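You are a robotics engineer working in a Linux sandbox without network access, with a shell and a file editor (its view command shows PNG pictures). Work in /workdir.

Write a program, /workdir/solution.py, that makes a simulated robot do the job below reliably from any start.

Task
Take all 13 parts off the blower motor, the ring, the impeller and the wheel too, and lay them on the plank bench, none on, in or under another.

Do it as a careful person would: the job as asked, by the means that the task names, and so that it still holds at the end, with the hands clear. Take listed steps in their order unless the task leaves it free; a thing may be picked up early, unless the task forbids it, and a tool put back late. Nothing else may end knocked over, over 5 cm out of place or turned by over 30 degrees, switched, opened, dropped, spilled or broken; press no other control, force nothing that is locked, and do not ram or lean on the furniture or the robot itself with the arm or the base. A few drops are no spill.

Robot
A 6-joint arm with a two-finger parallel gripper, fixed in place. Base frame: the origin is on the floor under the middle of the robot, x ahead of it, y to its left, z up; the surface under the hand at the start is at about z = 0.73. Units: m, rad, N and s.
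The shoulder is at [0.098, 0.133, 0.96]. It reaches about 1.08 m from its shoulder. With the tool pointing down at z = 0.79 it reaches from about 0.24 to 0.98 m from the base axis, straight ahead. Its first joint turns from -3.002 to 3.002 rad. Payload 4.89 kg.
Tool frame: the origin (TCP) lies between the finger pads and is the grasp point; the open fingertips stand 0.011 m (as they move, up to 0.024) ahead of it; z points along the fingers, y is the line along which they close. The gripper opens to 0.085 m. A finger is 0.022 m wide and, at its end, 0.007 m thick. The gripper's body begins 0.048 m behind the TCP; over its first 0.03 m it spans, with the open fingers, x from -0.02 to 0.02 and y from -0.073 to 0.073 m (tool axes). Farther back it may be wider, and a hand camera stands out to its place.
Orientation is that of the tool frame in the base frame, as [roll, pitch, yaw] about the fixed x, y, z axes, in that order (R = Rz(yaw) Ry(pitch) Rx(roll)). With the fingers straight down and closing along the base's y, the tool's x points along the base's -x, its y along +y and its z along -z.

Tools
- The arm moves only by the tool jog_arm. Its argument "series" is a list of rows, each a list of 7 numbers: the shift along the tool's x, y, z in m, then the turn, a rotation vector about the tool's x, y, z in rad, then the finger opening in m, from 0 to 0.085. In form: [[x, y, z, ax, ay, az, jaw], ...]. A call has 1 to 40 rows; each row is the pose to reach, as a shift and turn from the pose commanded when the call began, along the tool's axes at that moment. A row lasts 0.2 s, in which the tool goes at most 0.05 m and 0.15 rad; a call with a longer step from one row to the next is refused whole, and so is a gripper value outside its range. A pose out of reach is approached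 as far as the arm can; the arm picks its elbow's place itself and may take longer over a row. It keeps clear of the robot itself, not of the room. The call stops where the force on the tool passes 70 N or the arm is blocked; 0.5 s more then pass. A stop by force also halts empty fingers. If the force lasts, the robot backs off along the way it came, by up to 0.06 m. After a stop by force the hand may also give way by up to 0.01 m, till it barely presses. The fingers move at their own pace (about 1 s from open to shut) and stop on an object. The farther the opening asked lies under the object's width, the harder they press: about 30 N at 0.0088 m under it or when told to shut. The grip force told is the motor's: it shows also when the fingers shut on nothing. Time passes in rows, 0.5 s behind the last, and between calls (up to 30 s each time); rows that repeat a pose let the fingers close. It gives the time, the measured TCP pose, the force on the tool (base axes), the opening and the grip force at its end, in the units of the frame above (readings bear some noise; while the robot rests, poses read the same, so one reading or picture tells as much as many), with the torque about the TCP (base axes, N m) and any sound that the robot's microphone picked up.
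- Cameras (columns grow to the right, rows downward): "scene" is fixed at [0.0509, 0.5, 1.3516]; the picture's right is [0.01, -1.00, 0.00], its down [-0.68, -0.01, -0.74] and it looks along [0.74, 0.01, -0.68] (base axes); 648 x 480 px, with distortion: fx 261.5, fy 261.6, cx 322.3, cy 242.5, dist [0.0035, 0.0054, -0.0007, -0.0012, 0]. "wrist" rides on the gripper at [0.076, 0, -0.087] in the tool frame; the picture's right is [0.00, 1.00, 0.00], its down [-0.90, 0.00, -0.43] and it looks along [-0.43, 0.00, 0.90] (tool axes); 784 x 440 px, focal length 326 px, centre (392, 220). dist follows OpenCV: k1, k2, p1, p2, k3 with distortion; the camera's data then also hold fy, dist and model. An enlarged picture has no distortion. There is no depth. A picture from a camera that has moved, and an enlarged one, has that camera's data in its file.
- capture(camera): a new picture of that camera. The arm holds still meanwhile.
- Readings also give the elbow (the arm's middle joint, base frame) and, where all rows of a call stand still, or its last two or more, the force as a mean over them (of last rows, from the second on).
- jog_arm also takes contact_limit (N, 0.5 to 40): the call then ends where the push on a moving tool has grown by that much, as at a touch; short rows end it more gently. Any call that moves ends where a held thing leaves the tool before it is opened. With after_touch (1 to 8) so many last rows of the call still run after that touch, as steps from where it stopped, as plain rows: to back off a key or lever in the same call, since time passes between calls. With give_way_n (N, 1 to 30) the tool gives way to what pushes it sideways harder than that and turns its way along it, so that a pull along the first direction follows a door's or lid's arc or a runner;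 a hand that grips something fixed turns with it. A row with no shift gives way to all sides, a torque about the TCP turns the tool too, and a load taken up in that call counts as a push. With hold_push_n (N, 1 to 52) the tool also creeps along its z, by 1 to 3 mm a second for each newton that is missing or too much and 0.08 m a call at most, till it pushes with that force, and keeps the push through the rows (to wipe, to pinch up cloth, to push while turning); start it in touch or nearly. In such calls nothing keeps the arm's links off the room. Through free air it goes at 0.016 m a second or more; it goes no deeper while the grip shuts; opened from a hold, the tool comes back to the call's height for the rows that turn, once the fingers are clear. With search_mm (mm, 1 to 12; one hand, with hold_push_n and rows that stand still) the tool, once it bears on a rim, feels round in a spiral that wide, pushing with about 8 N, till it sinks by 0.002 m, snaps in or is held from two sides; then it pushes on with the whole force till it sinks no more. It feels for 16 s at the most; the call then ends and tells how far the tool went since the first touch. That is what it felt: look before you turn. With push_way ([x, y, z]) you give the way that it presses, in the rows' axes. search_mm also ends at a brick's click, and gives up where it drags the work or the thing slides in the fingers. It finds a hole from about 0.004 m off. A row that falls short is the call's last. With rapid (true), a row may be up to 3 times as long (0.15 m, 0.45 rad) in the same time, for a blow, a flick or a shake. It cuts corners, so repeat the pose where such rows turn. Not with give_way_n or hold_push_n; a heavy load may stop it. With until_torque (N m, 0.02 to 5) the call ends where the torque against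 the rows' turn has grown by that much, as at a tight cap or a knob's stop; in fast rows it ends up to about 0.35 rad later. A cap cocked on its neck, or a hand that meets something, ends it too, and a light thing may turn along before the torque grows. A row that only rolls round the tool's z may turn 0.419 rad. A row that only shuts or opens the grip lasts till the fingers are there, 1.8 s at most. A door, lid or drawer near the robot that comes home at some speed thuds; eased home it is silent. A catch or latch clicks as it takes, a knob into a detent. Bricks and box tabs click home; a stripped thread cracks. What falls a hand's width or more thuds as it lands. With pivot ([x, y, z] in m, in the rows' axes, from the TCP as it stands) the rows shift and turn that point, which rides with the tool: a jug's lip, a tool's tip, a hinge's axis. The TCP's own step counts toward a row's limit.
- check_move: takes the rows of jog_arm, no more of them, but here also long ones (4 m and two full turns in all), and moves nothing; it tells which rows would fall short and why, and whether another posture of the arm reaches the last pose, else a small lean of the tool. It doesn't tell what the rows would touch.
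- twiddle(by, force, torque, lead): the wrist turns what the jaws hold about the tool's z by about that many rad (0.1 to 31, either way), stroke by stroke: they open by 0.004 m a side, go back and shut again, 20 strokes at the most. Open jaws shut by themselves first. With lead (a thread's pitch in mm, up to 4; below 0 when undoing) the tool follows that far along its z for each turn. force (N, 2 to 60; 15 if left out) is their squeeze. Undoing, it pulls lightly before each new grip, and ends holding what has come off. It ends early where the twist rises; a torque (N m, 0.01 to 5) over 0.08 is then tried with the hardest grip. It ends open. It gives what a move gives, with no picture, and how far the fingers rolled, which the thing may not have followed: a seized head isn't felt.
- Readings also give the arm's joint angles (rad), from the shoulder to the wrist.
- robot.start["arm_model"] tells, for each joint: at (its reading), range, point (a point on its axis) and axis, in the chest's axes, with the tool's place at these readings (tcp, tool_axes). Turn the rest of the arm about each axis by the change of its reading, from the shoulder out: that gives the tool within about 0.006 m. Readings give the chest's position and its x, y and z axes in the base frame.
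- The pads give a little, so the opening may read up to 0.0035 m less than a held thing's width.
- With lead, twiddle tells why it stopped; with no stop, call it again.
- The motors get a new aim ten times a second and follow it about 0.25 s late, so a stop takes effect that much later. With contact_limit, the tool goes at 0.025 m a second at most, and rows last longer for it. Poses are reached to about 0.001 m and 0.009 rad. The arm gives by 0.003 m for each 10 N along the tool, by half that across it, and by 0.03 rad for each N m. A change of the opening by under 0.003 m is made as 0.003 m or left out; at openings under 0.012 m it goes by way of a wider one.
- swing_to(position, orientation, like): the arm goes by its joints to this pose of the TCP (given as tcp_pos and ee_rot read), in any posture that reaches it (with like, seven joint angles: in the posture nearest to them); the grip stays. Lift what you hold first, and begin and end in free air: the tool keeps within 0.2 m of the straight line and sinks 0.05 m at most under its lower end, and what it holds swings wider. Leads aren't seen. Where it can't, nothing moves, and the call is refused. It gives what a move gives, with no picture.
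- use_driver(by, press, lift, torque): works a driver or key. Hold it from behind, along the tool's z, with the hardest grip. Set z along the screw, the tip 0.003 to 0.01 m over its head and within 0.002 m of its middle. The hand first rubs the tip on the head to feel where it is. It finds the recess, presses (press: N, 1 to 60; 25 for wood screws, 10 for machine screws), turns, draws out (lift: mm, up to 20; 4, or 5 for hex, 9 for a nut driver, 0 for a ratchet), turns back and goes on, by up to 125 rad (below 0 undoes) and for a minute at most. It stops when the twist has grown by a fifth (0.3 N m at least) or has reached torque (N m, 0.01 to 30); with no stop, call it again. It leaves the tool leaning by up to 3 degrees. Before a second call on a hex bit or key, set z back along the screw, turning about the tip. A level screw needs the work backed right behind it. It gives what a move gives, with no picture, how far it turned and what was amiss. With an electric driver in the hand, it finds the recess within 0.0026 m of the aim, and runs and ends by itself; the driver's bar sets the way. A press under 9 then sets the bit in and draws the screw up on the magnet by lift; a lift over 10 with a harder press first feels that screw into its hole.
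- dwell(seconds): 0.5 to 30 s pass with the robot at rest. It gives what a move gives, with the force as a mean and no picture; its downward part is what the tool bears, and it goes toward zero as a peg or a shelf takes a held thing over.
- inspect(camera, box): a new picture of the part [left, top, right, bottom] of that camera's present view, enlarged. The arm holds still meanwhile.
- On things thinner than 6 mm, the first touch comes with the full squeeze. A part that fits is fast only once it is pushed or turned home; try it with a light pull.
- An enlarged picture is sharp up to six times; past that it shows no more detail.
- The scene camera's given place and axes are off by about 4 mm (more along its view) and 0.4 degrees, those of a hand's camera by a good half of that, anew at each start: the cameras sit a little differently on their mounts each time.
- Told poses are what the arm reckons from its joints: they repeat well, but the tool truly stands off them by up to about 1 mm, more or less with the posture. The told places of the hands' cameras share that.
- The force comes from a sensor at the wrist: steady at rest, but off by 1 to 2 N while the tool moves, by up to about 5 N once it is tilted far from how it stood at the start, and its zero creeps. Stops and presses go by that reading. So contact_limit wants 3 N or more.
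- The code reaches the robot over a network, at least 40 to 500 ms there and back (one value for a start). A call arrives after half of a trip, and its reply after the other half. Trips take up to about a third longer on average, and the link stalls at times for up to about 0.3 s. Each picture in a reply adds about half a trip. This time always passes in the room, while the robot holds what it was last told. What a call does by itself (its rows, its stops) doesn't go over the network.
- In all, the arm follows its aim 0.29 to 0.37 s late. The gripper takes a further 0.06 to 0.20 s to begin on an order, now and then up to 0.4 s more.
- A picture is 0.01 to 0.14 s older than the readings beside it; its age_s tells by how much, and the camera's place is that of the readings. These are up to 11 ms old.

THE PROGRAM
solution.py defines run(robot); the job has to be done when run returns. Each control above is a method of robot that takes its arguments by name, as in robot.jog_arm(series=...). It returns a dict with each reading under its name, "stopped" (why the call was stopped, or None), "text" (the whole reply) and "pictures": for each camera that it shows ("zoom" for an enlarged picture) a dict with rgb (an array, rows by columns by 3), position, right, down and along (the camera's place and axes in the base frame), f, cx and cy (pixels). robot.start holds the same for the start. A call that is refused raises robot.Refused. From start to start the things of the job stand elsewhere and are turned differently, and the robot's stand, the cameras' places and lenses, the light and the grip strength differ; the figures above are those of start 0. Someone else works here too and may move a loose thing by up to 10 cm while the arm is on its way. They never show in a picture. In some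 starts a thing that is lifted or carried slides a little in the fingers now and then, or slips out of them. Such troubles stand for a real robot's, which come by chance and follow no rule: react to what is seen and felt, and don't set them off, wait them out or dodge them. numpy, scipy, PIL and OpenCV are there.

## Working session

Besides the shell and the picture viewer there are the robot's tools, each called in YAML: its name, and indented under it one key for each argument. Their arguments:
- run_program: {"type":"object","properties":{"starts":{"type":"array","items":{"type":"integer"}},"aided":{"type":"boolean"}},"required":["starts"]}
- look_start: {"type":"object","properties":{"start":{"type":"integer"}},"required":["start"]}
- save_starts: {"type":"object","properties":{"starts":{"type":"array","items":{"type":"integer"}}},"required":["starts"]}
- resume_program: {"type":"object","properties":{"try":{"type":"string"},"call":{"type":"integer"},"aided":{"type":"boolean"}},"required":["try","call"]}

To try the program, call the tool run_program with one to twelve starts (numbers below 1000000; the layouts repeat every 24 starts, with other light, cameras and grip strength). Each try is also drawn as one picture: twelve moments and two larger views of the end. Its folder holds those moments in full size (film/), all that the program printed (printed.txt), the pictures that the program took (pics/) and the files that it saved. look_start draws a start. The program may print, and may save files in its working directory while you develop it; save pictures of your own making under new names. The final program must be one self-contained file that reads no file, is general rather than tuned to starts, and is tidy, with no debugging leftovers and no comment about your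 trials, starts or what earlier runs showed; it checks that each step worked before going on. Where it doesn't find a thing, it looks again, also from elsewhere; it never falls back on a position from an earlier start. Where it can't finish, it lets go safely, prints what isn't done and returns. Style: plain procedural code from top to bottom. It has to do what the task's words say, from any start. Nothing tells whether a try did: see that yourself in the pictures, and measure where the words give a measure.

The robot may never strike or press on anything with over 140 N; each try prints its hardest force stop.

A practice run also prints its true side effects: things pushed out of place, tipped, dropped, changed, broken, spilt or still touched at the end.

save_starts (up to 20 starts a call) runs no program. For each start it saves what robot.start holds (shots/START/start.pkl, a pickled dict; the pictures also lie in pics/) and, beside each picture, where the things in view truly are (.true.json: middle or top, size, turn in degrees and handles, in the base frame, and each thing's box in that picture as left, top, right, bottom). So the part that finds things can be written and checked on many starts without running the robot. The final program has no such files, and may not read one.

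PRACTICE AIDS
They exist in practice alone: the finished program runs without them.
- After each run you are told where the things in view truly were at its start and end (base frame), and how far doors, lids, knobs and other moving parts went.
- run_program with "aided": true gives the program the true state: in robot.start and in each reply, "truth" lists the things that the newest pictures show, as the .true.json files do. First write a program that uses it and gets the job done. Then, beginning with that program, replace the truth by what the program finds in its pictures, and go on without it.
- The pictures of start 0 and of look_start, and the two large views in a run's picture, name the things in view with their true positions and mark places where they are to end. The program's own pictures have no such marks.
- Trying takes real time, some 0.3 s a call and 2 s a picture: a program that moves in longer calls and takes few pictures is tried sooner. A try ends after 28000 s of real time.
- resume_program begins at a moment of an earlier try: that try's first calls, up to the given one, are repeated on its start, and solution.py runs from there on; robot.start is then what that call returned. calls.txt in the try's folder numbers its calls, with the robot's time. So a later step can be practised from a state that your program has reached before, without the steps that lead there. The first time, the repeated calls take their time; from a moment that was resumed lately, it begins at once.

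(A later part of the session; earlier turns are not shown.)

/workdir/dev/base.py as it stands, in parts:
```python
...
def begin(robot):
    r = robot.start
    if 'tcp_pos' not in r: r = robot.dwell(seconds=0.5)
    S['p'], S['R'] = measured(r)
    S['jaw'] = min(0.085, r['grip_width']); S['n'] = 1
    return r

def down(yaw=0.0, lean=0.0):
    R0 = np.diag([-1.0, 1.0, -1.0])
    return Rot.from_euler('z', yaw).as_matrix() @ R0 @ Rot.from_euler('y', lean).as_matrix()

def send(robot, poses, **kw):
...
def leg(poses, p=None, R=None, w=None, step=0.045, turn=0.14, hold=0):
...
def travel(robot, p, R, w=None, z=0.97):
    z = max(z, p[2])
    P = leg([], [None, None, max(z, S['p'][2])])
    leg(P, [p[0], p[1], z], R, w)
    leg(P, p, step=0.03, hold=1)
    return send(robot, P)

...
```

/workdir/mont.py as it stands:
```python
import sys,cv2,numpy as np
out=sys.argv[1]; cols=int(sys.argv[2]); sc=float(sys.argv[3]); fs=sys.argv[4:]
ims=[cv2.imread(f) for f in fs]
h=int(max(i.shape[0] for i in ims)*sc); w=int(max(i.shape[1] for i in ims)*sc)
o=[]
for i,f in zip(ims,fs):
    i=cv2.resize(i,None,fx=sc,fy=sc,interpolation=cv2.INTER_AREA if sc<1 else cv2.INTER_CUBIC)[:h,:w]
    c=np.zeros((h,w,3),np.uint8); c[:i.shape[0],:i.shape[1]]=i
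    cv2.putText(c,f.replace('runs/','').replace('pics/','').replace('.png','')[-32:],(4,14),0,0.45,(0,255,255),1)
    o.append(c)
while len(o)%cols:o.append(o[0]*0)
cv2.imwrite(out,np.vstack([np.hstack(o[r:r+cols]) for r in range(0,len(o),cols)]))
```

```bash
cd /workdir; D=$(ls -d runs/* | tail -1); cat $D/printed.txt | grep -v SEE | cut -c1-150 | sed 's/ e \[[^]]*\] \[[^]]*\]//'; grep SEE $D/printed.txt | grep -o "('\(cage\|shaft\|burnt\|[a-z]* bear\)[^)]*)"; python3 mont.py pics/a.png 2 1 $(ls $D/pics/*zoom*.png | tail -7)
```

```text
down t 567.5 p [0.6804, 0.3004, 0.8501] F [0.2, -0.1, 0.4] T [0.0, 0.05, 0.01] w 0.0708 gf 0.0  
grip t 569.6 p [0.6803, 0.3004, 0.8504] F [0.4, -0.2, 0.3] T [-0.01, 0.07, 0.0] w 0.0524 gf 25.9  
lift 0.002 t 570.9 p [0.6802, 0.3001, 0.8522] F [-0.1, 0.1, -0.9] T [-0.02, -0.01, 0.01] w 0.0524 gf 26.2  
lift 0.006 t 572.5 p [0.6801, 0.3002, 0.8566] F [-0.1, 0.2, -1.0] T [-0.04, -0.01, 0.01] w 0.0524 gf 25.5  
lift 0.012 t 574.0 p [0.6803, 0.3001, 0.8622] F [-0.2, 0.2, -1.3] T [-0.02, -0.02, 0.02] w 0.0524 gf 25.6  
lift 0.030 t 576.1 p [0.6799, 0.3004, 0.8806] F [-0.1, 0.1, -1.6] T [-0.02, 0.0, 0.01] w 0.0524 gf 25.6  
lift 0.080 t 579.8 p [0.68, 0.3002, 0.9301] F [-0.1, -0.2, -1.5] T [0.01, 0.02, -0.01] w 0.0524 gf 25.4  
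up t 581.4 p [0.6796, 0.3001, 1.0002] F [-0.2, -0.2, -1.3] T [0.02, 0.0, 0.0] w 0.0524 gf 25.7  
touch t 589.1 p [0.8002, 0.4501, 0.7552] F [-0.1, 0.1, 0.7] T [0.0, 0.0, 0.02] w 0.0524 gf 25.6 stopped in row 13: the f
open t 590.5 p [0.8002, 0.4501, 0.7552] F [-0.3, 0.1, 0.4] T [-0.03, -0.02, 0.02] w 0.0708 gf 0.1  
down t 601.8 p [0.6796, 0.3005, 0.8568] F [-0.1, -0.2, 0.6] T [0.02, 0.0, 0.03] w 0.0364 gf 0.0  
grip t 603.3 p [0.6796, 0.3005, 0.857] F [0.2, -0.2, 0.9] T [0.02, -0.02, 0.02] w 0.022 gf 25.4  
lift 0.002 t 604.6 p [0.6796, 0.3004, 0.8591] F [0.3, -0.1, -0.3] T [0.03, 0.0, 0.01] w 0.022 gf 25.9  
lift 0.006 t 606.0 p [0.6804, 0.2999, 0.8628] F [-0.4, 0.7, -0.7] T [-0.08, -0.03, -0.01] w 0.022 gf 26.0  
lift 0.012 t 607.5 p [0.6802, 0.3002, 0.8688] F [-0.4, -0.1, -0.5] T [0.01, -0.03, -0.01] w 0.022 gf 25.4  
lift 0.030 t 609.7 p [0.6803, 0.2998, 0.8871] F [0.1, -0.3, -0.9] T [0.05, 0.02, -0.02] w 0.022 gf 25.5  
lift 0.070 t 613.0 p [0.6802, 0.3002, 0.9273] F [0.0, 0.0, -0.8] T [0.0, 0.01, 0.01] w 0.022 gf 25.7  
up t 614.6 p [0.6798, 0.2996, 0.9999] F [-0.2, -0.2, -0.4] T [0.01, -0.03, 0.0] w 0.022 gf 25.7  
touch t 621.5 p [0.8001, 0.3505, 0.7542] F [-0.4, -0.3, 0.5] T [0.04, -0.05, 0.02] w 0.022 gf 25.5 stopped in row 11:
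open t 623.0 p [0.8002, 0.3505, 0.7542] F [-0.3, -0.4, 0.6] T [0.06, -0.01, 0.02] w 0.0356 gf 0.0  
at t 633.9 p [0.6735, 0.3001, 0.8674] F [-1.3, -0.9, 1.1] T [0.09, 0.0, 0.06] w 0.0304 gf 0.1  
grip t 635.6 p [0.6735, 0.3001, 0.8674] F [-1.3, -0.9, 1.2] T [0.12, 0.01, 0.07] w 0.0076 gf 26.2  
lift 0.002 t 636.9 p [0.6735, 0.3, 0.869] F [-1.6, -1.1, -1.1] T [0.11, -0.01, 0.07] w 0.0076 gf 26.1  
lift 0.006 t 638.4 p [0.6739, 0.3001, 0.8727] F [-1.8, -1.0, -1.4] T [0.09, -0.05, 0.04] w 0.0076 gf 26.0  
lift 0.012 t 639.9 p [0.6742, 0.3, 0.8796] F [-1.1, -1.3, -1.7] T [0.11, -0.04, 0.08] w 0.0076 gf 26.3  
lift 0.030 t 642.0 p [0.6735, 0.3003, 0.8977] F [-1.3, -1.0, -1.5] T [0.09, -0.02, 0.05] w 0.0076 gf 26.2  
lift 0.070 t 645.2 p [0.6739, 0.3, 0.9371] F [-1.8, -1.2, -1.4] T [0.12, -0.07, 0.06] w 0.0076 gf 25.6  
lift 0.120 t 648.9 p [0.6741, 0.2999, 0.9876] F [-1.4, -1.2, -1.5] T [0.11, -0.03, 0.05] w 0.0076 gf 25.9  
touch t 661.0 p [0.5004, 0.6, 0.757] F [-0.4, 2.4, -1.6] T [-0.23, -0.22, 0.22] w 0.0076 gf 26.0 stopped in row 17: t
down t 678.4 p [0.6802, 0.2999, 0.8199] F [-0.1, 0.0, 0.6] T [-0.01, -0.01, 0.02] w 0.08 gf 0.0  
grip t 680.8 p [0.6802, 0.2998, 0.8201] F [0.2, 0.0, 0.6] T [0.0, 0.03, 0.02] w 0.058 gf 25.5  
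lift 0.002 t 682.1 p [0.6797, 0.2999, 0.8206] F [-0.1, 0.0, -3.6] T [-0.01, -0.01, 0.01] w 0.058 gf 26.4  
lift 0.006 t 683.5 p [0.68, 0.2999, 0.8246] F [0.1, -0.1, -4.1] T [-0.01, 0.04, 0.01] w 0.058 gf 25.8  
lift 0.012 t 685.0 p [0.6801, 0.2998, 0.8318] F [-0.2, 0.0, -4.3] T [0.0, -0.01, 0.0] w 0.058 gf 26.1  
lift 0.030 t 687.1 p [0.68, 0.2998, 0.8496] F [-0.2, -0.2, -4.2] T [0.03, -0.03, 0.01] w 0.058 gf 25.4  
lift 0.070 t 690.4 p [0.6801, 0.3003, 0.8893] F [0.1, -0.2, -4.5] T [0.01, 0.03, -0.01] w 0.058 gf 25.7  
up t 692.3 p [0.6794, 0.2999, 1.0001] F [-0.2, -0.4, -4.4] T [0.03, -0.01, 0.0] w 0.058 gf 25.6  
touch t 712.2 p [0.7999, 0.2003, 0.7936] F [0.6, 0.3, 1.1] T [-0.03, 0.05, 0.01] w 0.0 gf 21.0 stopped in row 38: the
open t 714.5 p [0.8, 0.2003, 0.7935] F [0.2, -0.2, 0.5] T [0.01, 0.03, 0.02] w 0.0808 gf 0.1  
('cage rotor', [0.68, 0.3, 0.837], [0.032, 0.032, 0.12], -90.0, [0.777, 0.897], 0)
('shaft bearing', [0.68, 0.3, 0.84], [0.022, 0.022, 0.007], -91.0, [0.837, 0.844], 0)
('cage rotor', [0.68, 0.3, 0.837], [0.032, 0.032, 0.12], -90.0, [0.777, 0.897], 0)
('shaft bearing', [0.68, 0.3, 0.84], [0.022, 0.022, 0.007], -91.0, [0.837, 0.844], 0)
('cage rotor', [0.68, 0.3, 0.837], [0.032, 0.032, 0.12], -90.0, [0.777, 0.897], 0)
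('shaft bearing', [0.68, 0.299, 0.983], [0.022, 0.022, 0.007], -91.0, [0.98, 0.987], 1)
('cage rotor', [0.68, 0.3, 0.837], [0.032, 0.032, 0.12], -90.0, [0.777, 0.897], 0)
('shaft bearing', [0.8, 0.35, 0.733], [0.022, 0.022, 0.007], -91.0, [0.73, 0.737], 0)
('burnt wire ring', [0.68, 0.3, 0.777], [0.047, 0.047, 0.013], -90.0, [0.771, 0.784], 0)
('cage rotor', [0.681, 0.3, 0.957], [0.032, 0.032, 0.12], -90.0, [0.897, 1.017], 0)
('shaft bearing', [0.8, 0.35, 0.733], [0.022, 0.022, 0.007], -91.0, [0.73, 0.737], 0)
('burnt wire ring', [0.68, 0.3, 0.777], [0.047, 0.047, 0.013], -90.0, [0.771, 0.784], 0)
('cage rotor', [0.471, 0.583, 0.746], [0.032, 0.032, 0.12], -90.0, [0.723, 0.768], 90)
('shaft bearing', [0.8, 0.35, 0.733], [0.022, 0.022, 0.007], -91.0, [0.73, 0.737], 0)
('burnt wire ring', [0.68, 0.3, 0.777], [0.047, 0.047, 0.013], -90.0, [0.771, 0.784], 0)
('cage rotor', [0.471, 0.583, 0.746], [0.032, 0.032, 0.12], -90.0, [0.723, 0.768], 90)
('shaft bearing', [0.8, 0.35, 0.733], [0.022, 0.022, 0.007], -91.0, [0.73, 0.737], 0)
('cage rotor', [0.471, 0.583, 0.746], [0.032, 0.032, 0.12], -90.0, [0.723, 0.768], 90)
('burnt wire ring', [0.68, 0.3, 0.777], [0.047, 0.047, 0.013], -90.0, [0.771, 0.784], 0)
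('cage rotor', [0.471, 0.583, 0.746], [0.032, 0.032, 0.12], -90.0, [0.723, 0.768], 90)
('burnt wire ring', [0.68, 0.3, 0.777], [0.047, 0.047, 0.013], -90.0, [0.771, 0.784], 0)
('cage rotor', [0.471, 0.583, 0.746], [0.032, 0.032, 0.12], -90.0, [0.723, 0.768], 90)
('shaft bearing', [0.8, 0.35, 0.733], [0.022, 0.022, 0.007], -91.0, [0.73, 0.737], 0)
('burnt wire ring', [0.68, 0.3, 0.777], [0.047, 0.047, 0.013], -90.0, [0.771, 0.784], 0)
('cage rotor', [0.471, 0.583, 0.746], [0.032, 0.032, 0.12], -90.0, [0.723, 0.768], 90)
('shaft bearing', [0.8, 0.35, 0.733], [0.022, 0.022, 0.007], -91.0, [0.73, 0.737], 0)
('burnt wire ring', [0.68, 0.3, 0.777], [0.047, 0.047, 0.013], -90.0, [0.771, 0.784], 0)
('cage rotor', [0.471, 0.583, 0.746], [0.032, 0.032, 0.12], -90.0, [0.723, 0.768], 90)
('shaft bearing', [0.8, 0.35, 0.733], [0.022, 0.022, 0.007], -91.0, [0.73, 0.737], 0)
```

View /workdir/pics/a.png

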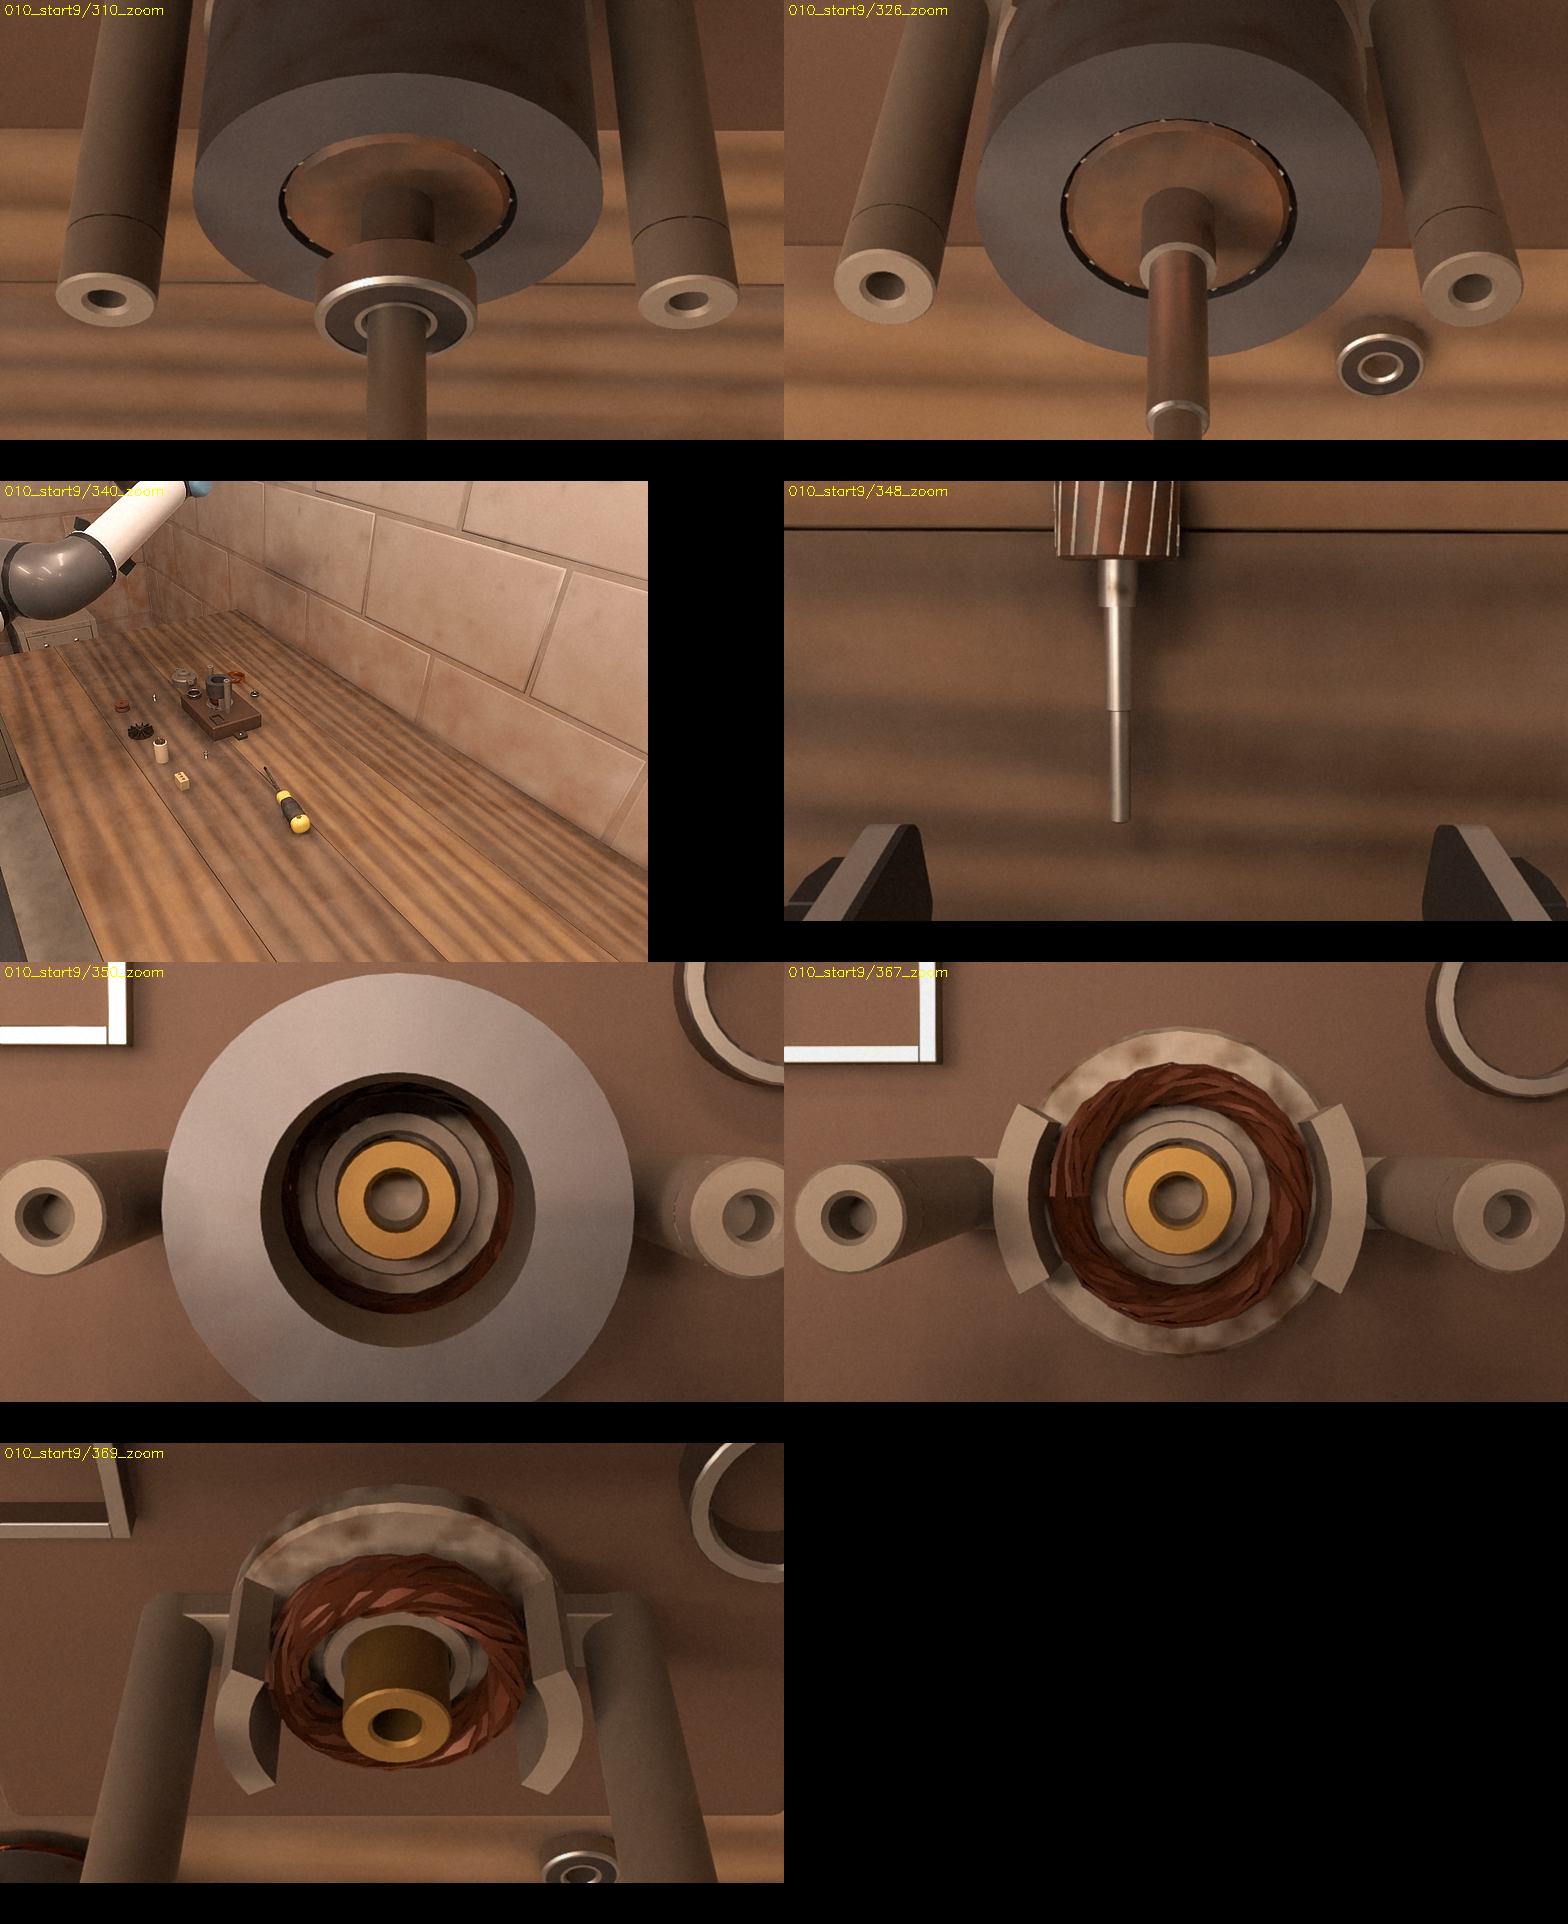

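```bash
cd /workdir; cat > dev/cam.py <<'E'
import json, cv2, numpy as np
def load(path):
    d = json.load(open(path.replace('.png', '.json')))
    d = {k: (np.array(v) if isinstance(v, list) else v) for k, v in d.items()}
    d['rgb'] = cv2.imread(path)[:, :, ::-1].copy()
    return d
def project(pic, P):
    d = np.asarray(P, float) - pic['position']
    z = d @ pic['along']
    return np.stack([pic['cx'] + pic['f'] * (d @ pic['right']) / z, pic['cy'] + pic['f'] * (d @ pic['down']) / z], -1)
def ortho(pic, c, z, half, res):
    n = int(2 * half / res)
    g = (np.arange(n) - n / 2) * res
    X, Y = np.meshgrid(c[0] + g, c[1] + g, indexing='ij')
    uv = project(pic, np.stack([X, Y, np.full_like(X, z)], -1)).astype(np.float32)
    return cv2.remap(pic['rgb'], uv[..., 0], uv[..., 1], cv2.INTER_LINEAR)
E
python3 - <<'E'
import sys; sys.path.insert(0,'/workdir/dev')
from cam import *
def grid(im,res):
    im=np.ascontiguousarray(im[:,:,::-1]); n=im.shape[0]
    for k in range(-12,13):
        p=int(n/2+k*0.01/res)
        for q in range(-12,13):
            r=int(n/2+q*0.01/res)
            cv2.circle(im,(p,r),1,(0,255,0) if k%5 and q%5 else (255,255,0),-1)
    return im
a=grid(ortho(load('/workdir/runs/004_start9/pics/007_zoom.png'),(0.68,0.3),0.765,0.11,0.00025),0.00025)
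b=grid(ortho(load('/workdir/runs/010_start9/pics/367_zoom.png'),(0.68,0.3),0.785,0.055,0.000125),0.000125)
cv2.imwrite('/workdir/pics/a.png',np.hstack([a,b])[170:710])
E
cat > dev/e7.py <<'E'
def cam_pose(eye, yaw, lean):
    R = down(yaw, lean)
    return np.asarray(eye) - R @ np.array([0.076, 0, -0.087]), R

def run(robot):
    r = begin(robot)
    m = np.array([t for t in r['truth'] if 'stator' in t['name']][0]['centre'])
    for az in (0.4,):
        p, R = cam_pose([0.55 * np.cos(az), 0.55 * np.sin(az), 1.27], az, 0.2)
        r = travel(robot, p, R, 0.085); print('out of reach' in r['text'])
        robot.capture(camera='wrist')
    az = np.arctan2(m[1], m[0])
    travel(robot, [m[0], m[1], 1.0], down(az))
    for yaw in (az - np.pi / 2, az + np.pi / 2):
        p, R = cam_pose([m[0], m[1], 1.06], yaw, 0.3)
        send(robot, leg(leg([], R=down(az)), p, R, hold=1))
        r = robot.inspect(camera='wrist', box=[392 - 200, 180 - 112, 392 + 200, 180 + 112])
        print('out of reach' in r['text'], r.get('joint angles'))
E
cat dev/base.py dev/e7.py > solution.py
```

```text
(no output)
```

View /workdir/pics/a.png

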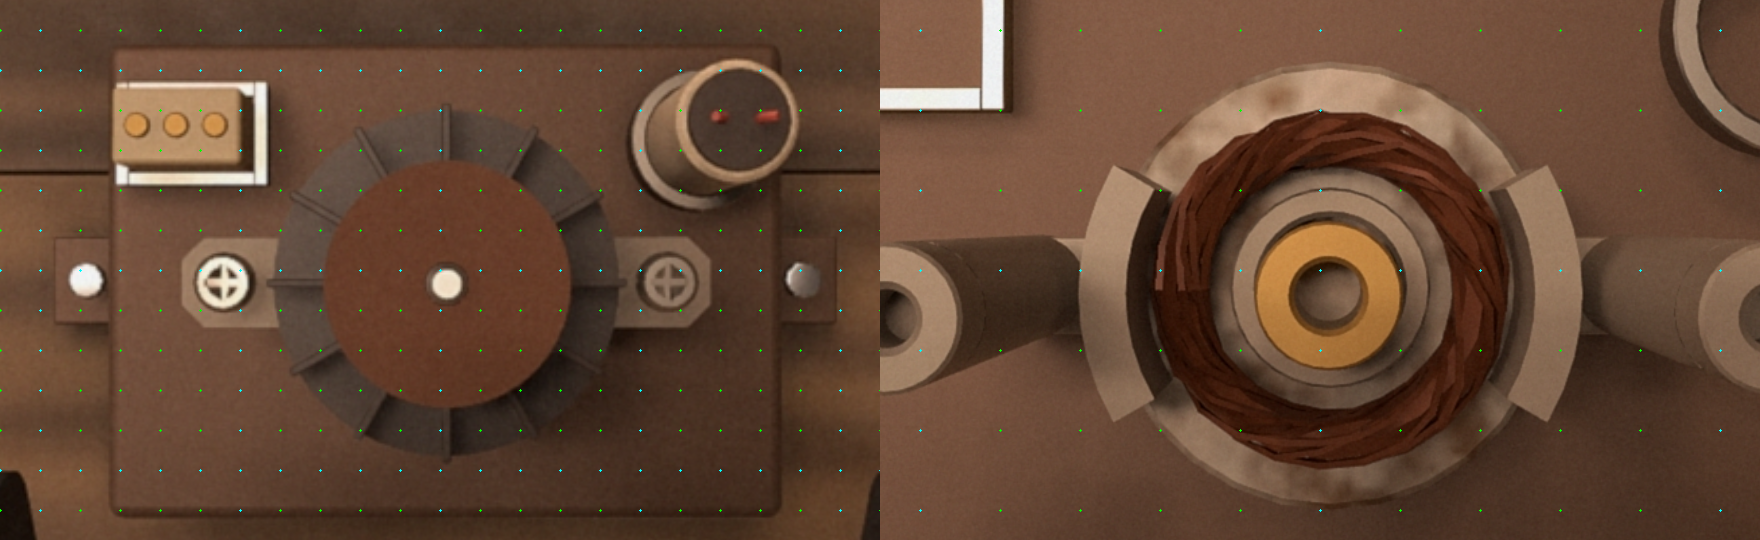

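run_program:
  starts: [0,1,2,5,6,8,10,11,13,14,15,19]
  aided: true

```text
start 0: the program ran to its end; ended at 18 s after 7 calls; force stops 0; side effects: none; picture: runs/011_start0/film.png
truly, at the start (base frame, m): plank bench top [0.65, 0.06, 0.73], turned -90.0 degrees; burnt wire ring middle [0.68, 0.55, 0.777], turned -90.0 degrees; round stator middle [0.68, 0.55, 0.805], turned -90.0 degrees; aluminium end bell middle [0.68, 0.55, 0.841], turned -90.0 degrees; black impeller middle [0.68, 0.55, 0.872], turned -90.0 degrees; rusty belt wheel middle [0.68, 0.55, 0.887], turned -90.0 degrees; old white capacitor middle [0.646, 0.612, 0.787], turned -90.0 degrees; beige connector block middle [0.644, 0.488, 0.776], turned -90.0 degrees; cross screwdriver middle [0.68, 0.188, 0.745], turned 78.0 degrees
truly, at the end (base frame, m): burnt wire ring middle [0.68, 0.55, 0.777], turned -90.0 degrees; round stator middle [0.68, 0.55, 0.805], turned -90.0 degrees; cage rotor middle [0.68, 0.55, 0.837], turned -90.0 degrees; aluminium end bell middle [0.68, 0.55, 0.841], turned -90.0 degrees; bell screw middle [0.68, 0.59, 0.842], turned -90.0 degrees; bell screw middle [0.68, 0.51, 0.842], turned -90.0 degrees; black impeller middle [0.68, 0.55, 0.872], turned -90.0 degrees; rusty belt wheel middle [0.68, 0.55, 0.887], turned -90.0 degrees; old white capacitor middle [0.646, 0.612, 0.787], turned -90.0 degrees; beige connector block middle [0.644, 0.488, 0.776], turned -90.0 degrees
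False
False None
False None

start 1: the program ran to its end; ended at 17 s after 7 calls; force stops 0; side effects: none; picture: runs/011_start1/film.png
truly, at the start (base frame, m): plank bench top [0.75, -0.09, 0.73], turned -90.0 degrees; burnt wire ring middle [0.78, 0.4, 0.777], turned -90.0 degrees; round stator middle [0.78, 0.4, 0.805], turned -90.0 degrees; aluminium end bell middle [0.78, 0.4, 0.841], turned -90.0 degrees; bell screw middle [0.78, 0.361, 0.842], turned -90.0 degrees; black impeller middle [0.78, 0.4, 0.872], turned -90.0 degrees; rusty belt wheel middle [0.78, 0.4, 0.887], turned -90.0 degrees; old white capacitor middle [0.746, 0.462, 0.787], turned -90.0 degrees; beige connector block middle [0.744, 0.338, 0.776], turned -90.0 degrees; cross screwdriver middle [0.626, 0.212, 0.745], turned 88.0 degrees
truly, at the end (base frame, m): plank bench top [0.75, -0.09, 0.73], turned -90.0 degrees; burnt wire ring middle [0.78, 0.4, 0.777], turned -90.0 degrees; round stator middle [0.78, 0.4, 0.805], turned -90.0 degrees; cage rotor middle [0.78, 0.4, 0.837], turned -90.0 degrees; aluminium end bell middle [0.78, 0.4, 0.841], turned -90.0 degrees; bell screw middle [0.78, 0.44, 0.842], turned -90.0 degrees; bell screw middle [0.78, 0.361, 0.842], turned -90.0 degrees; black impeller middle [0.78, 0.4, 0.872], turned -90.0 degrees; rusty belt wheel middle [0.78, 0.4, 0.887], turned -90.0 degrees; old white capacitor middle [0.746, 0.462, 0.787], turned -90.0 degrees; beige connector block middle [0.744, 0.338, 0.776], turned -90.0 degrees; cross screwdriver middle [0.626, 0.212, 0.745], turned 88.0 degrees
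False
False None
False None

start 2: the program ran to its end; ended at 17 s after 7 calls; force stops 0; side effects: none; picture: runs/011_start2/film.png
truly, at the start (base frame, m): plank bench top [0.7, 0.01, 0.73], turned -90.0 degrees; burnt wire ring middle [0.73, 0.5, 0.777], turned -90.0 degrees; round stator middle [0.73, 0.5, 0.805], turned -90.0 degrees; aluminium end bell middle [0.73, 0.5, 0.841], turned -90.0 degrees; black impeller middle [0.73, 0.5, 0.872], turned -90.0 degrees; rusty belt wheel middle [0.73, 0.5, 0.887], turned -90.0 degrees; old white capacitor middle [0.696, 0.562, 0.787], turned -90.0 degrees; beige connector block middle [0.694, 0.438, 0.776], turned -90.0 degrees
truly, at the end (base frame, m): plank bench top [0.7, 0.01, 0.73], turned -90.0 degrees; round stator middle [0.73, 0.5, 0.805], turned -90.0 degrees; cage rotor middle [0.73, 0.5, 0.837], turned -90.0 degrees; aluminium end bell middle [0.73, 0.5, 0.841], turned -90.0 degrees; bell screw middle [0.73, 0.54, 0.842], turned -90.0 degrees; bell screw middle [0.73, 0.46, 0.842], turned -90.0 degrees; black impeller middle [0.73, 0.5, 0.872], turned -90.0 degrees; rusty belt wheel middle [0.73, 0.5, 0.887], turned -90.0 degrees; old white capacitor middle [0.696, 0.562, 0.787], turned -90.0 degrees; beige connector block middle [0.694, 0.438, 0.776], turned -90.0 degrees; cross screwdriver middle [0.611, 0.272, 0.745], turned 73.0 degrees
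False
False None
False None

start 5: the program ran to its end; ended at 17 s after 7 calls; force stops 0; side effects: none; picture: runs/011_start5/film.png
truly, at the start (base frame, m): plank bench top [0.6, -0.04, 0.73], turned -90.0 degrees; burnt wire ring middle [0.63, 0.45, 0.777], turned -90.0 degrees; round stator middle [0.63, 0.45, 0.805], turned -90.0 degrees; cage rotor middle [0.63, 0.45, 0.837], turned -90.0 degrees; aluminium end bell middle [0.63, 0.45, 0.841], turned -90.0 degrees; bell screw middle [0.63, 0.41, 0.842], turned -90.0 degrees; black impeller middle [0.63, 0.45, 0.872], turned -90.0 degrees; rusty belt wheel middle [0.63, 0.45, 0.887], turned -90.0 degrees; old white capacitor middle [0.596, 0.512, 0.787], turned -90.0 degrees; beige connector block middle [0.594, 0.388, 0.776], turned -90.0 degrees; cross screwdriver middle [0.579, 0.178, 0.745], turned 117.0 degrees
truly, at the end (base frame, m): plank bench top [0.6, -0.04, 0.73], turned -90.0 degrees; round stator middle [0.63, 0.45, 0.805], turned -90.0 degrees; cage rotor middle [0.63, 0.45, 0.837], turned -90.0 degrees; aluminium end bell middle [0.63, 0.45, 0.841], turned -90.0 degrees; bell screw middle [0.63, 0.49, 0.842], turned -90.0 degrees; bell screw middle [0.63, 0.41, 0.842], turned -90.0 degrees; black impeller middle [0.63, 0.45, 0.872], turned -90.0 degrees; rusty belt wheel middle [0.63, 0.45, 0.887], turned -90.0 degrees; old white capacitor middle [0.596, 0.512, 0.787], turned -90.0 degrees; beige connector block middle [0.594, 0.388, 0.776], turned -90.0 degrees; cross screwdriver middle [0.579, 0.178, 0.745], turned 117.0 degrees
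False
False None
False None

start 6: the program ran to its end; ended at 17 s after 7 calls; force stops 0; side effects: none; picture: runs/011_start6/film.png
truly, at the start (base frame, m): plank bench top [0.6, -0.04, 0.73], turned -90.0 degrees; burnt wire ring middle [0.63, 0.45, 0.777], turned -90.0 degrees; round stator middle [0.63, 0.45, 0.805], turned -90.0 degrees; aluminium end bell middle [0.63, 0.45, 0.841], turned -90.0 degrees; black impeller middle [0.63, 0.45, 0.872], turned -90.0 degrees; rusty belt wheel middle [0.63, 0.45, 0.887], turned -90.0 degrees; old white capacitor middle [0.596, 0.512, 0.787], turned -90.0 degrees; beige connector block middle [0.594, 0.388, 0.776], turned -90.0 degrees
truly, at the end (base frame, m): plank bench top [0.6, -0.04, 0.73], turned -90.0 degrees; round stator middle [0.63, 0.45, 0.805], turned -90.0 degrees; cage rotor middle [0.63, 0.45, 0.837], turned -90.0 degrees; aluminium end bell middle [0.63, 0.45, 0.841], turned -90.0 degrees; bell screw middle [0.63, 0.49, 0.842], turned -90.0 degrees; bell screw middle [0.63, 0.41, 0.842], turned -90.0 degrees; black impeller middle [0.63, 0.45, 0.872], turned -90.0 degrees; rusty belt wheel middle [0.63, 0.45, 0.887], turned -90.0 degrees; old white capacitor middle [0.596, 0.512, 0.787], turned -90.0 degrees; beige connector block middle [0.594, 0.388, 0.776], turned -90.0 degrees
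False
False None
False None

start 8: the program ran to its end; ended at 16 s after 7 calls; force stops 0; side effects: none; picture: runs/011_start8/film.png
truly, at the start (base frame, m): plank bench top [0.7, -0.04, 0.73], turned -90.0 degrees; burnt wire ring middle [0.73, 0.45, 0.777], turned -90.0 degrees; round stator middle [0.73, 0.45, 0.805], turned -90.0 degrees; aluminium end bell middle [0.73, 0.45, 0.841], turned -90.0 degrees; bell screw middle [0.73, 0.411, 0.842], turned -90.0 degrees; black impeller middle [0.73, 0.45, 0.872], turned -90.0 degrees; rusty belt wheel middle [0.73, 0.45, 0.887], turned -90.0 degrees; old white capacitor middle [0.696, 0.512, 0.787], turned -90.0 degrees; beige connector block middle [0.694, 0.388, 0.776], turned -90.0 degrees
truly, at the end (base frame, m): plank bench top [0.7, -0.04, 0.73], turned -90.0 degrees; burnt wire ring middle [0.73, 0.45, 0.777], turned -90.0 degrees; round stator middle [0.73, 0.45, 0.805], turned -90.0 degrees; cage rotor middle [0.73, 0.45, 0.837], turned -90.0 degrees; aluminium end bell middle [0.73, 0.45, 0.841], turned -90.0 degrees; bell screw middle [0.73, 0.49, 0.842], turned -90.0 degrees; bell screw middle [0.73, 0.411, 0.842], turned -90.0 degrees; black impeller middle [0.73, 0.45, 0.872], turned -90.0 degrees; rusty belt wheel middle [0.73, 0.45, 0.887], turned -90.0 degrees; old white capacitor middle [0.696, 0.512, 0.787], turned -90.0 degrees; beige connector block middle [0.694, 0.388, 0.776], turned -90.0 degrees; cross screwdriver middle [0.699, 0.198, 0.745], turned 77.0 degrees
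False
False None
False None

start 10: the program ran to its end; ended at 17 s after 7 calls; force stops 0; side effects: none; picture: runs/011_start10/film.png
truly, at the start (base frame, m): plank bench top [0.6, 0.01, 0.73], turned -90.0 degrees; burnt wire ring middle [0.63, 0.5, 0.777], turned -90.0 degrees; round stator middle [0.63, 0.5, 0.805], turned -90.0 degrees; aluminium end bell middle [0.63, 0.5, 0.841], turned -90.0 degrees; bell screw middle [0.63, 0.46, 0.842], turned -90.0 degrees; black impeller middle [0.63, 0.5, 0.872], turned -90.0 degrees; rusty belt wheel middle [0.63, 0.5, 0.887], turned -90.0 degrees; old white capacitor middle [0.596, 0.562, 0.787], turned -90.0 degrees; beige connector block middle [0.594, 0.438, 0.776], turned -90.0 degrees
truly, at the end (base frame, m): plank bench top [0.6, 0.01, 0.73], turned -90.0 degrees; burnt wire ring middle [0.63, 0.5, 0.777], turned -90.0 degrees; round stator middle [0.63, 0.5, 0.805], turned -90.0 degrees; cage rotor middle [0.63, 0.5, 0.837], turned -90.0 degrees; aluminium end bell middle [0.63, 0.5, 0.841], turned -90.0 degrees; bell screw middle [0.63, 0.54, 0.842], turned -90.0 degrees; bell screw middle [0.63, 0.46, 0.842], turned -90.0 degrees; black impeller middle [0.63, 0.5, 0.872], turned -90.0 degrees; rusty belt wheel middle [0.63, 0.5, 0.887], turned -90.0 degrees; old white capacitor middle [0.596, 0.562, 0.787], turned -90.0 degrees; beige connector block middle [0.594, 0.438, 0.776], turned -90.0 degrees; cross screwdriver middle [0.597, 0.215, 0.745], turned 89.0 degrees
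False
False None
False None

start 11: the program ran to its end; ended at 16 s after 7 calls; force stops 0; side effects: none; picture: runs/011_start11/film.png
truly, at the start (base frame, m): plank bench top [0.6, -0.04, 0.73], turned -90.0 degrees; burnt wire ring middle [0.63, 0.45, 0.777], turned -90.0 degrees; round stator middle [0.63, 0.45, 0.805], turned -90.0 degrees; cage rotor middle [0.63, 0.45, 0.837], turned -90.0 degrees; aluminium end bell middle [0.63, 0.45, 0.841], turned -90.0 degrees; bell screw middle [0.63, 0.41, 0.842], turned -90.0 degrees; black impeller middle [0.63, 0.45, 0.872], turned -90.0 degrees; rusty belt wheel middle [0.63, 0.45, 0.887], turned -90.0 degrees; old white capacitor middle [0.596, 0.512, 0.787], turned -90.0 degrees; beige connector block middle [0.594, 0.388, 0.776], turned -90.0 degrees; cross screwdriver middle [0.636, 0.068, 0.745], turned 122.0 degrees
truly, at the end (base frame, m): plank bench top [0.6, -0.04, 0.73], turned -90.0 degrees; burnt wire ring middle [0.63, 0.45, 0.777], turned -90.0 degrees; round stator middle [0.63, 0.45, 0.805], turned -90.0 degrees; cage rotor middle [0.63, 0.45, 0.837], turned -90.0 degrees; aluminium end bell middle [0.63, 0.45, 0.841], turned -90.0 degrees; bell screw middle [0.63, 0.49, 0.842], turned -90.0 degrees; bell screw middle [0.63, 0.41, 0.842], turned -90.0 degrees; black impeller middle [0.63, 0.45, 0.872], turned -90.0 degrees; rusty belt wheel middle [0.63, 0.45, 0.887], turned -90.0 degrees; old white capacitor middle [0.596, 0.512, 0.787], turned -90.0 degrees; beige connector block middle [0.594, 0.388, 0.776], turned -90.0 degrees
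False
False None
False None

start 13: the program ran to its end; ended at 17 s after 7 calls; force stops 0; side effects: none; picture: runs/011_start13/film.png
truly, at the start (base frame, m): plank bench top [0.7, -0.54, 0.73], turned -90.0 degrees; burnt wire ring middle [0.73, -0.05, 0.777], turned -90.0 degrees; round stator middle [0.73, -0.05, 0.805], turned -90.0 degrees; aluminium end bell middle [0.73, -0.05, 0.841], turned -90.0 degrees; bell screw middle [0.73, -0.01, 0.842], turned -90.0 degrees; black impeller middle [0.73, -0.05, 0.872], turned -90.0 degrees; rusty belt wheel middle [0.73, -0.05, 0.887], turned -90.0 degrees; old white capacitor middle [0.696, 0.012, 0.787], turned -90.0 degrees; beige connector block middle [0.694, -0.112, 0.776], turned -90.0 degrees
truly, at the end (base frame, m): plank bench top [0.7, -0.54, 0.73], turned -90.0 degrees; burnt wire ring middle [0.73, -0.05, 0.777], turned -90.0 degrees; round stator middle [0.73, -0.05, 0.805], turned -90.0 degrees; cage rotor middle [0.73, -0.05, 0.837], turned -90.0 degrees; aluminium end bell middle [0.73, -0.05, 0.841], turned -90.0 degrees; bell screw middle [0.73, -0.01, 0.842], turned -90.0 degrees; bell screw middle [0.73, -0.09, 0.842], turned -90.0 degrees; black impeller middle [0.73, -0.05, 0.872], turned -90.0 degrees; rusty belt wheel middle [0.73, -0.05, 0.887], turned -90.0 degrees; old white capacitor middle [0.696, 0.012, 0.787], turned -90.0 degrees; beige connector block middle [0.694, -0.112, 0.776], turned -90.0 degrees; cross screwdriver middle [0.708, -0.366, 0.745], turned 116.0 degrees
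False
False None
False None

start 14: the program ran to its end; ended at 19 s after 7 calls; force stops 0; side effects: none; picture: runs/011_start14/film.png
truly, at the start (base frame, m): plank bench top [0.7, 0.06, 0.73], turned -90.0 degrees; burnt wire ring middle [0.73, 0.55, 0.777], turned -90.0 degrees; round stator middle [0.73, 0.55, 0.805], turned -90.0 degrees; aluminium end bell middle [0.73, 0.55, 0.841], turned -90.0 degrees; black impeller middle [0.73, 0.55, 0.872], turned -90.0 degrees; rusty belt wheel middle [0.73, 0.55, 0.887], turned -90.0 degrees; old white capacitor middle [0.696, 0.612, 0.787], turned -90.0 degrees; beige connector block middle [0.694, 0.488, 0.776], turned -90.0 degrees
truly, at the end (base frame, m): burnt wire ring middle [0.73, 0.55, 0.777], turned -90.0 degrees; round stator middle [0.73, 0.55, 0.805], turned -90.0 degrees; cage rotor middle [0.73, 0.55, 0.837], turned -90.0 degrees; aluminium end bell middle [0.73, 0.55, 0.841], turned -90.0 degrees; bell screw middle [0.73, 0.59, 0.842], turned -90.0 degrees; bell screw middle [0.73, 0.51, 0.842], turned -90.0 degrees; black impeller middle [0.73, 0.55, 0.872], turned -90.0 degrees; rusty belt wheel middle [0.73, 0.55, 0.887], turned -90.0 degrees; old white capacitor middle [0.696, 0.612, 0.787], turned -90.0 degrees; beige connector block middle [0.694, 0.488, 0.776], turned -90.0 degrees; cross screwdriver middle [0.724, 0.339, 0.745], turned 111.0 degrees
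False
False None
False None

start 15: the program ran to its end; ended at 15 s after 7 calls; force stops 0; side effects: none; picture: runs/011_start15/film.png
truly, at the start (base frame, m): plank bench top [0.6, -0.09, 0.73], turned -90.0 degrees; burnt wire ring middle [0.63, 0.4, 0.777], turned -90.0 degrees; round stator middle [0.63, 0.4, 0.805], turned -90.0 degrees; aluminium end bell middle [0.63, 0.4, 0.841], turned -90.0 degrees; bell screw middle [0.63, 0.44, 0.842], turned -90.0 degrees; bell screw middle [0.63, 0.36, 0.842], turned -90.0 degrees; black impeller middle [0.63, 0.4, 0.872], turned -90.0 degrees; rusty belt wheel middle [0.63, 0.4, 0.887], turned -90.0 degrees; old white capacitor middle [0.596, 0.462, 0.787], turned -90.0 degrees; beige connector block middle [0.594, 0.338, 0.776], turned -90.0 degrees; cross screwdriver middle [0.523, 0.184, 0.745], turned 121.0 degrees
truly, at the end (base frame, m): plank bench top [0.6, -0.09, 0.73], turned -90.0 degrees; burnt wire ring middle [0.63, 0.4, 0.777], turned -90.0 degrees; round stator middle [0.63, 0.4, 0.805], turned -90.0 degrees; cage rotor middle [0.63, 0.4, 0.837], turned -90.0 degrees; aluminium end bell middle [0.63, 0.4, 0.841], turned -90.0 degrees; bell screw middle [0.63, 0.44, 0.842], turned -90.0 degrees; bell screw middle [0.63, 0.36, 0.842], turned -90.0 degrees; black impeller middle [0.63, 0.4, 0.872], turned -90.0 degrees; rusty belt wheel middle [0.63, 0.4, 0.887], turned -90.0 degrees; old white capacitor middle [0.596, 0.462, 0.787], turned -90.0 degrees; beige connector block middle [0.594, 0.338, 0.776], turned -90.0 degrees; cross screwdriver middle [0.523, 0.184, 0.745], turned 121.0 degrees
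False
False None
False None

start 19: the program ran to its end; ended at 18 s after 7 calls; force stops 0; side effects: none; picture: runs/011_start19/film.png
truly, at the start (base frame, m): plank bench top [0.7, 0.01, 0.73], turned -90.0 degrees; burnt wire ring middle [0.73, 0.5, 0.777], turned -90.0 degrees; round stator middle [0.73, 0.5, 0.805], turned -90.0 degrees; aluminium end bell middle [0.73, 0.5, 0.841], turned -90.0 degrees; black impeller middle [0.73, 0.5, 0.872], turned -90.0 degrees; rusty belt wheel middle [0.73, 0.5, 0.887], turned -90.0 degrees; old white capacitor middle [0.696, 0.562, 0.787], turned -90.0 degrees; beige connector block middle [0.694, 0.438, 0.776], turned -90.0 degrees
truly, at the end (base frame, m): plank bench top [0.7, 0.01, 0.73], turned -90.0 degrees; round stator middle [0.73, 0.5, 0.805], turned -90.0 degrees; cage rotor middle [0.73, 0.5, 0.837], turned -90.0 degrees; aluminium end bell middle [0.73, 0.5, 0.841], turned -90.0 degrees; bell screw middle [0.73, 0.54, 0.842], turned -90.0 degrees; bell screw middle [0.73, 0.461, 0.842], turned -90.0 degrees; black impeller middle [0.73, 0.5, 0.872], turned -90.0 degrees; rusty belt wheel middle [0.73, 0.5, 0.887], turned -90.0 degrees; old white capacitor middle [0.696, 0.562, 0.787], turned -90.0 degrees; beige connector block middle [0.694, 0.438, 0.776], turned -90.0 degrees; cross screwdriver middle [0.654, 0.261, 0.745], turned 127.0 degrees
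False
False None
False None
```

```bash
cd /workdir; ls runs | tail -12 | tr '\n' ' '; ls $(ls -d runs/* | tail -1)/pics; python3 mont.py pics/a.png 4 0.6 $(for d in $(ls -d runs/* | tail -12); do ls $d/pics/*wrist.png | tail -1; done);  python3 mont.py pics/b.png 4 0.6 $(for d in $(ls -d runs/* | tail -12); do ls $d/pics/*zoom.png | tail -1; done)
```

```text
011_start0 011_start1 011_start10 011_start11 011_start13 011_start14 011_start15 011_start19 011_start2 011_start5 011_start6 011_start8 000_scene.json
000_scene.png
000_wrist.json
000_wrist.png
002_wrist.json
002_wrist.png
006_zoom.json
006_zoom.png
009_zoom.json
009_zoom.png
```

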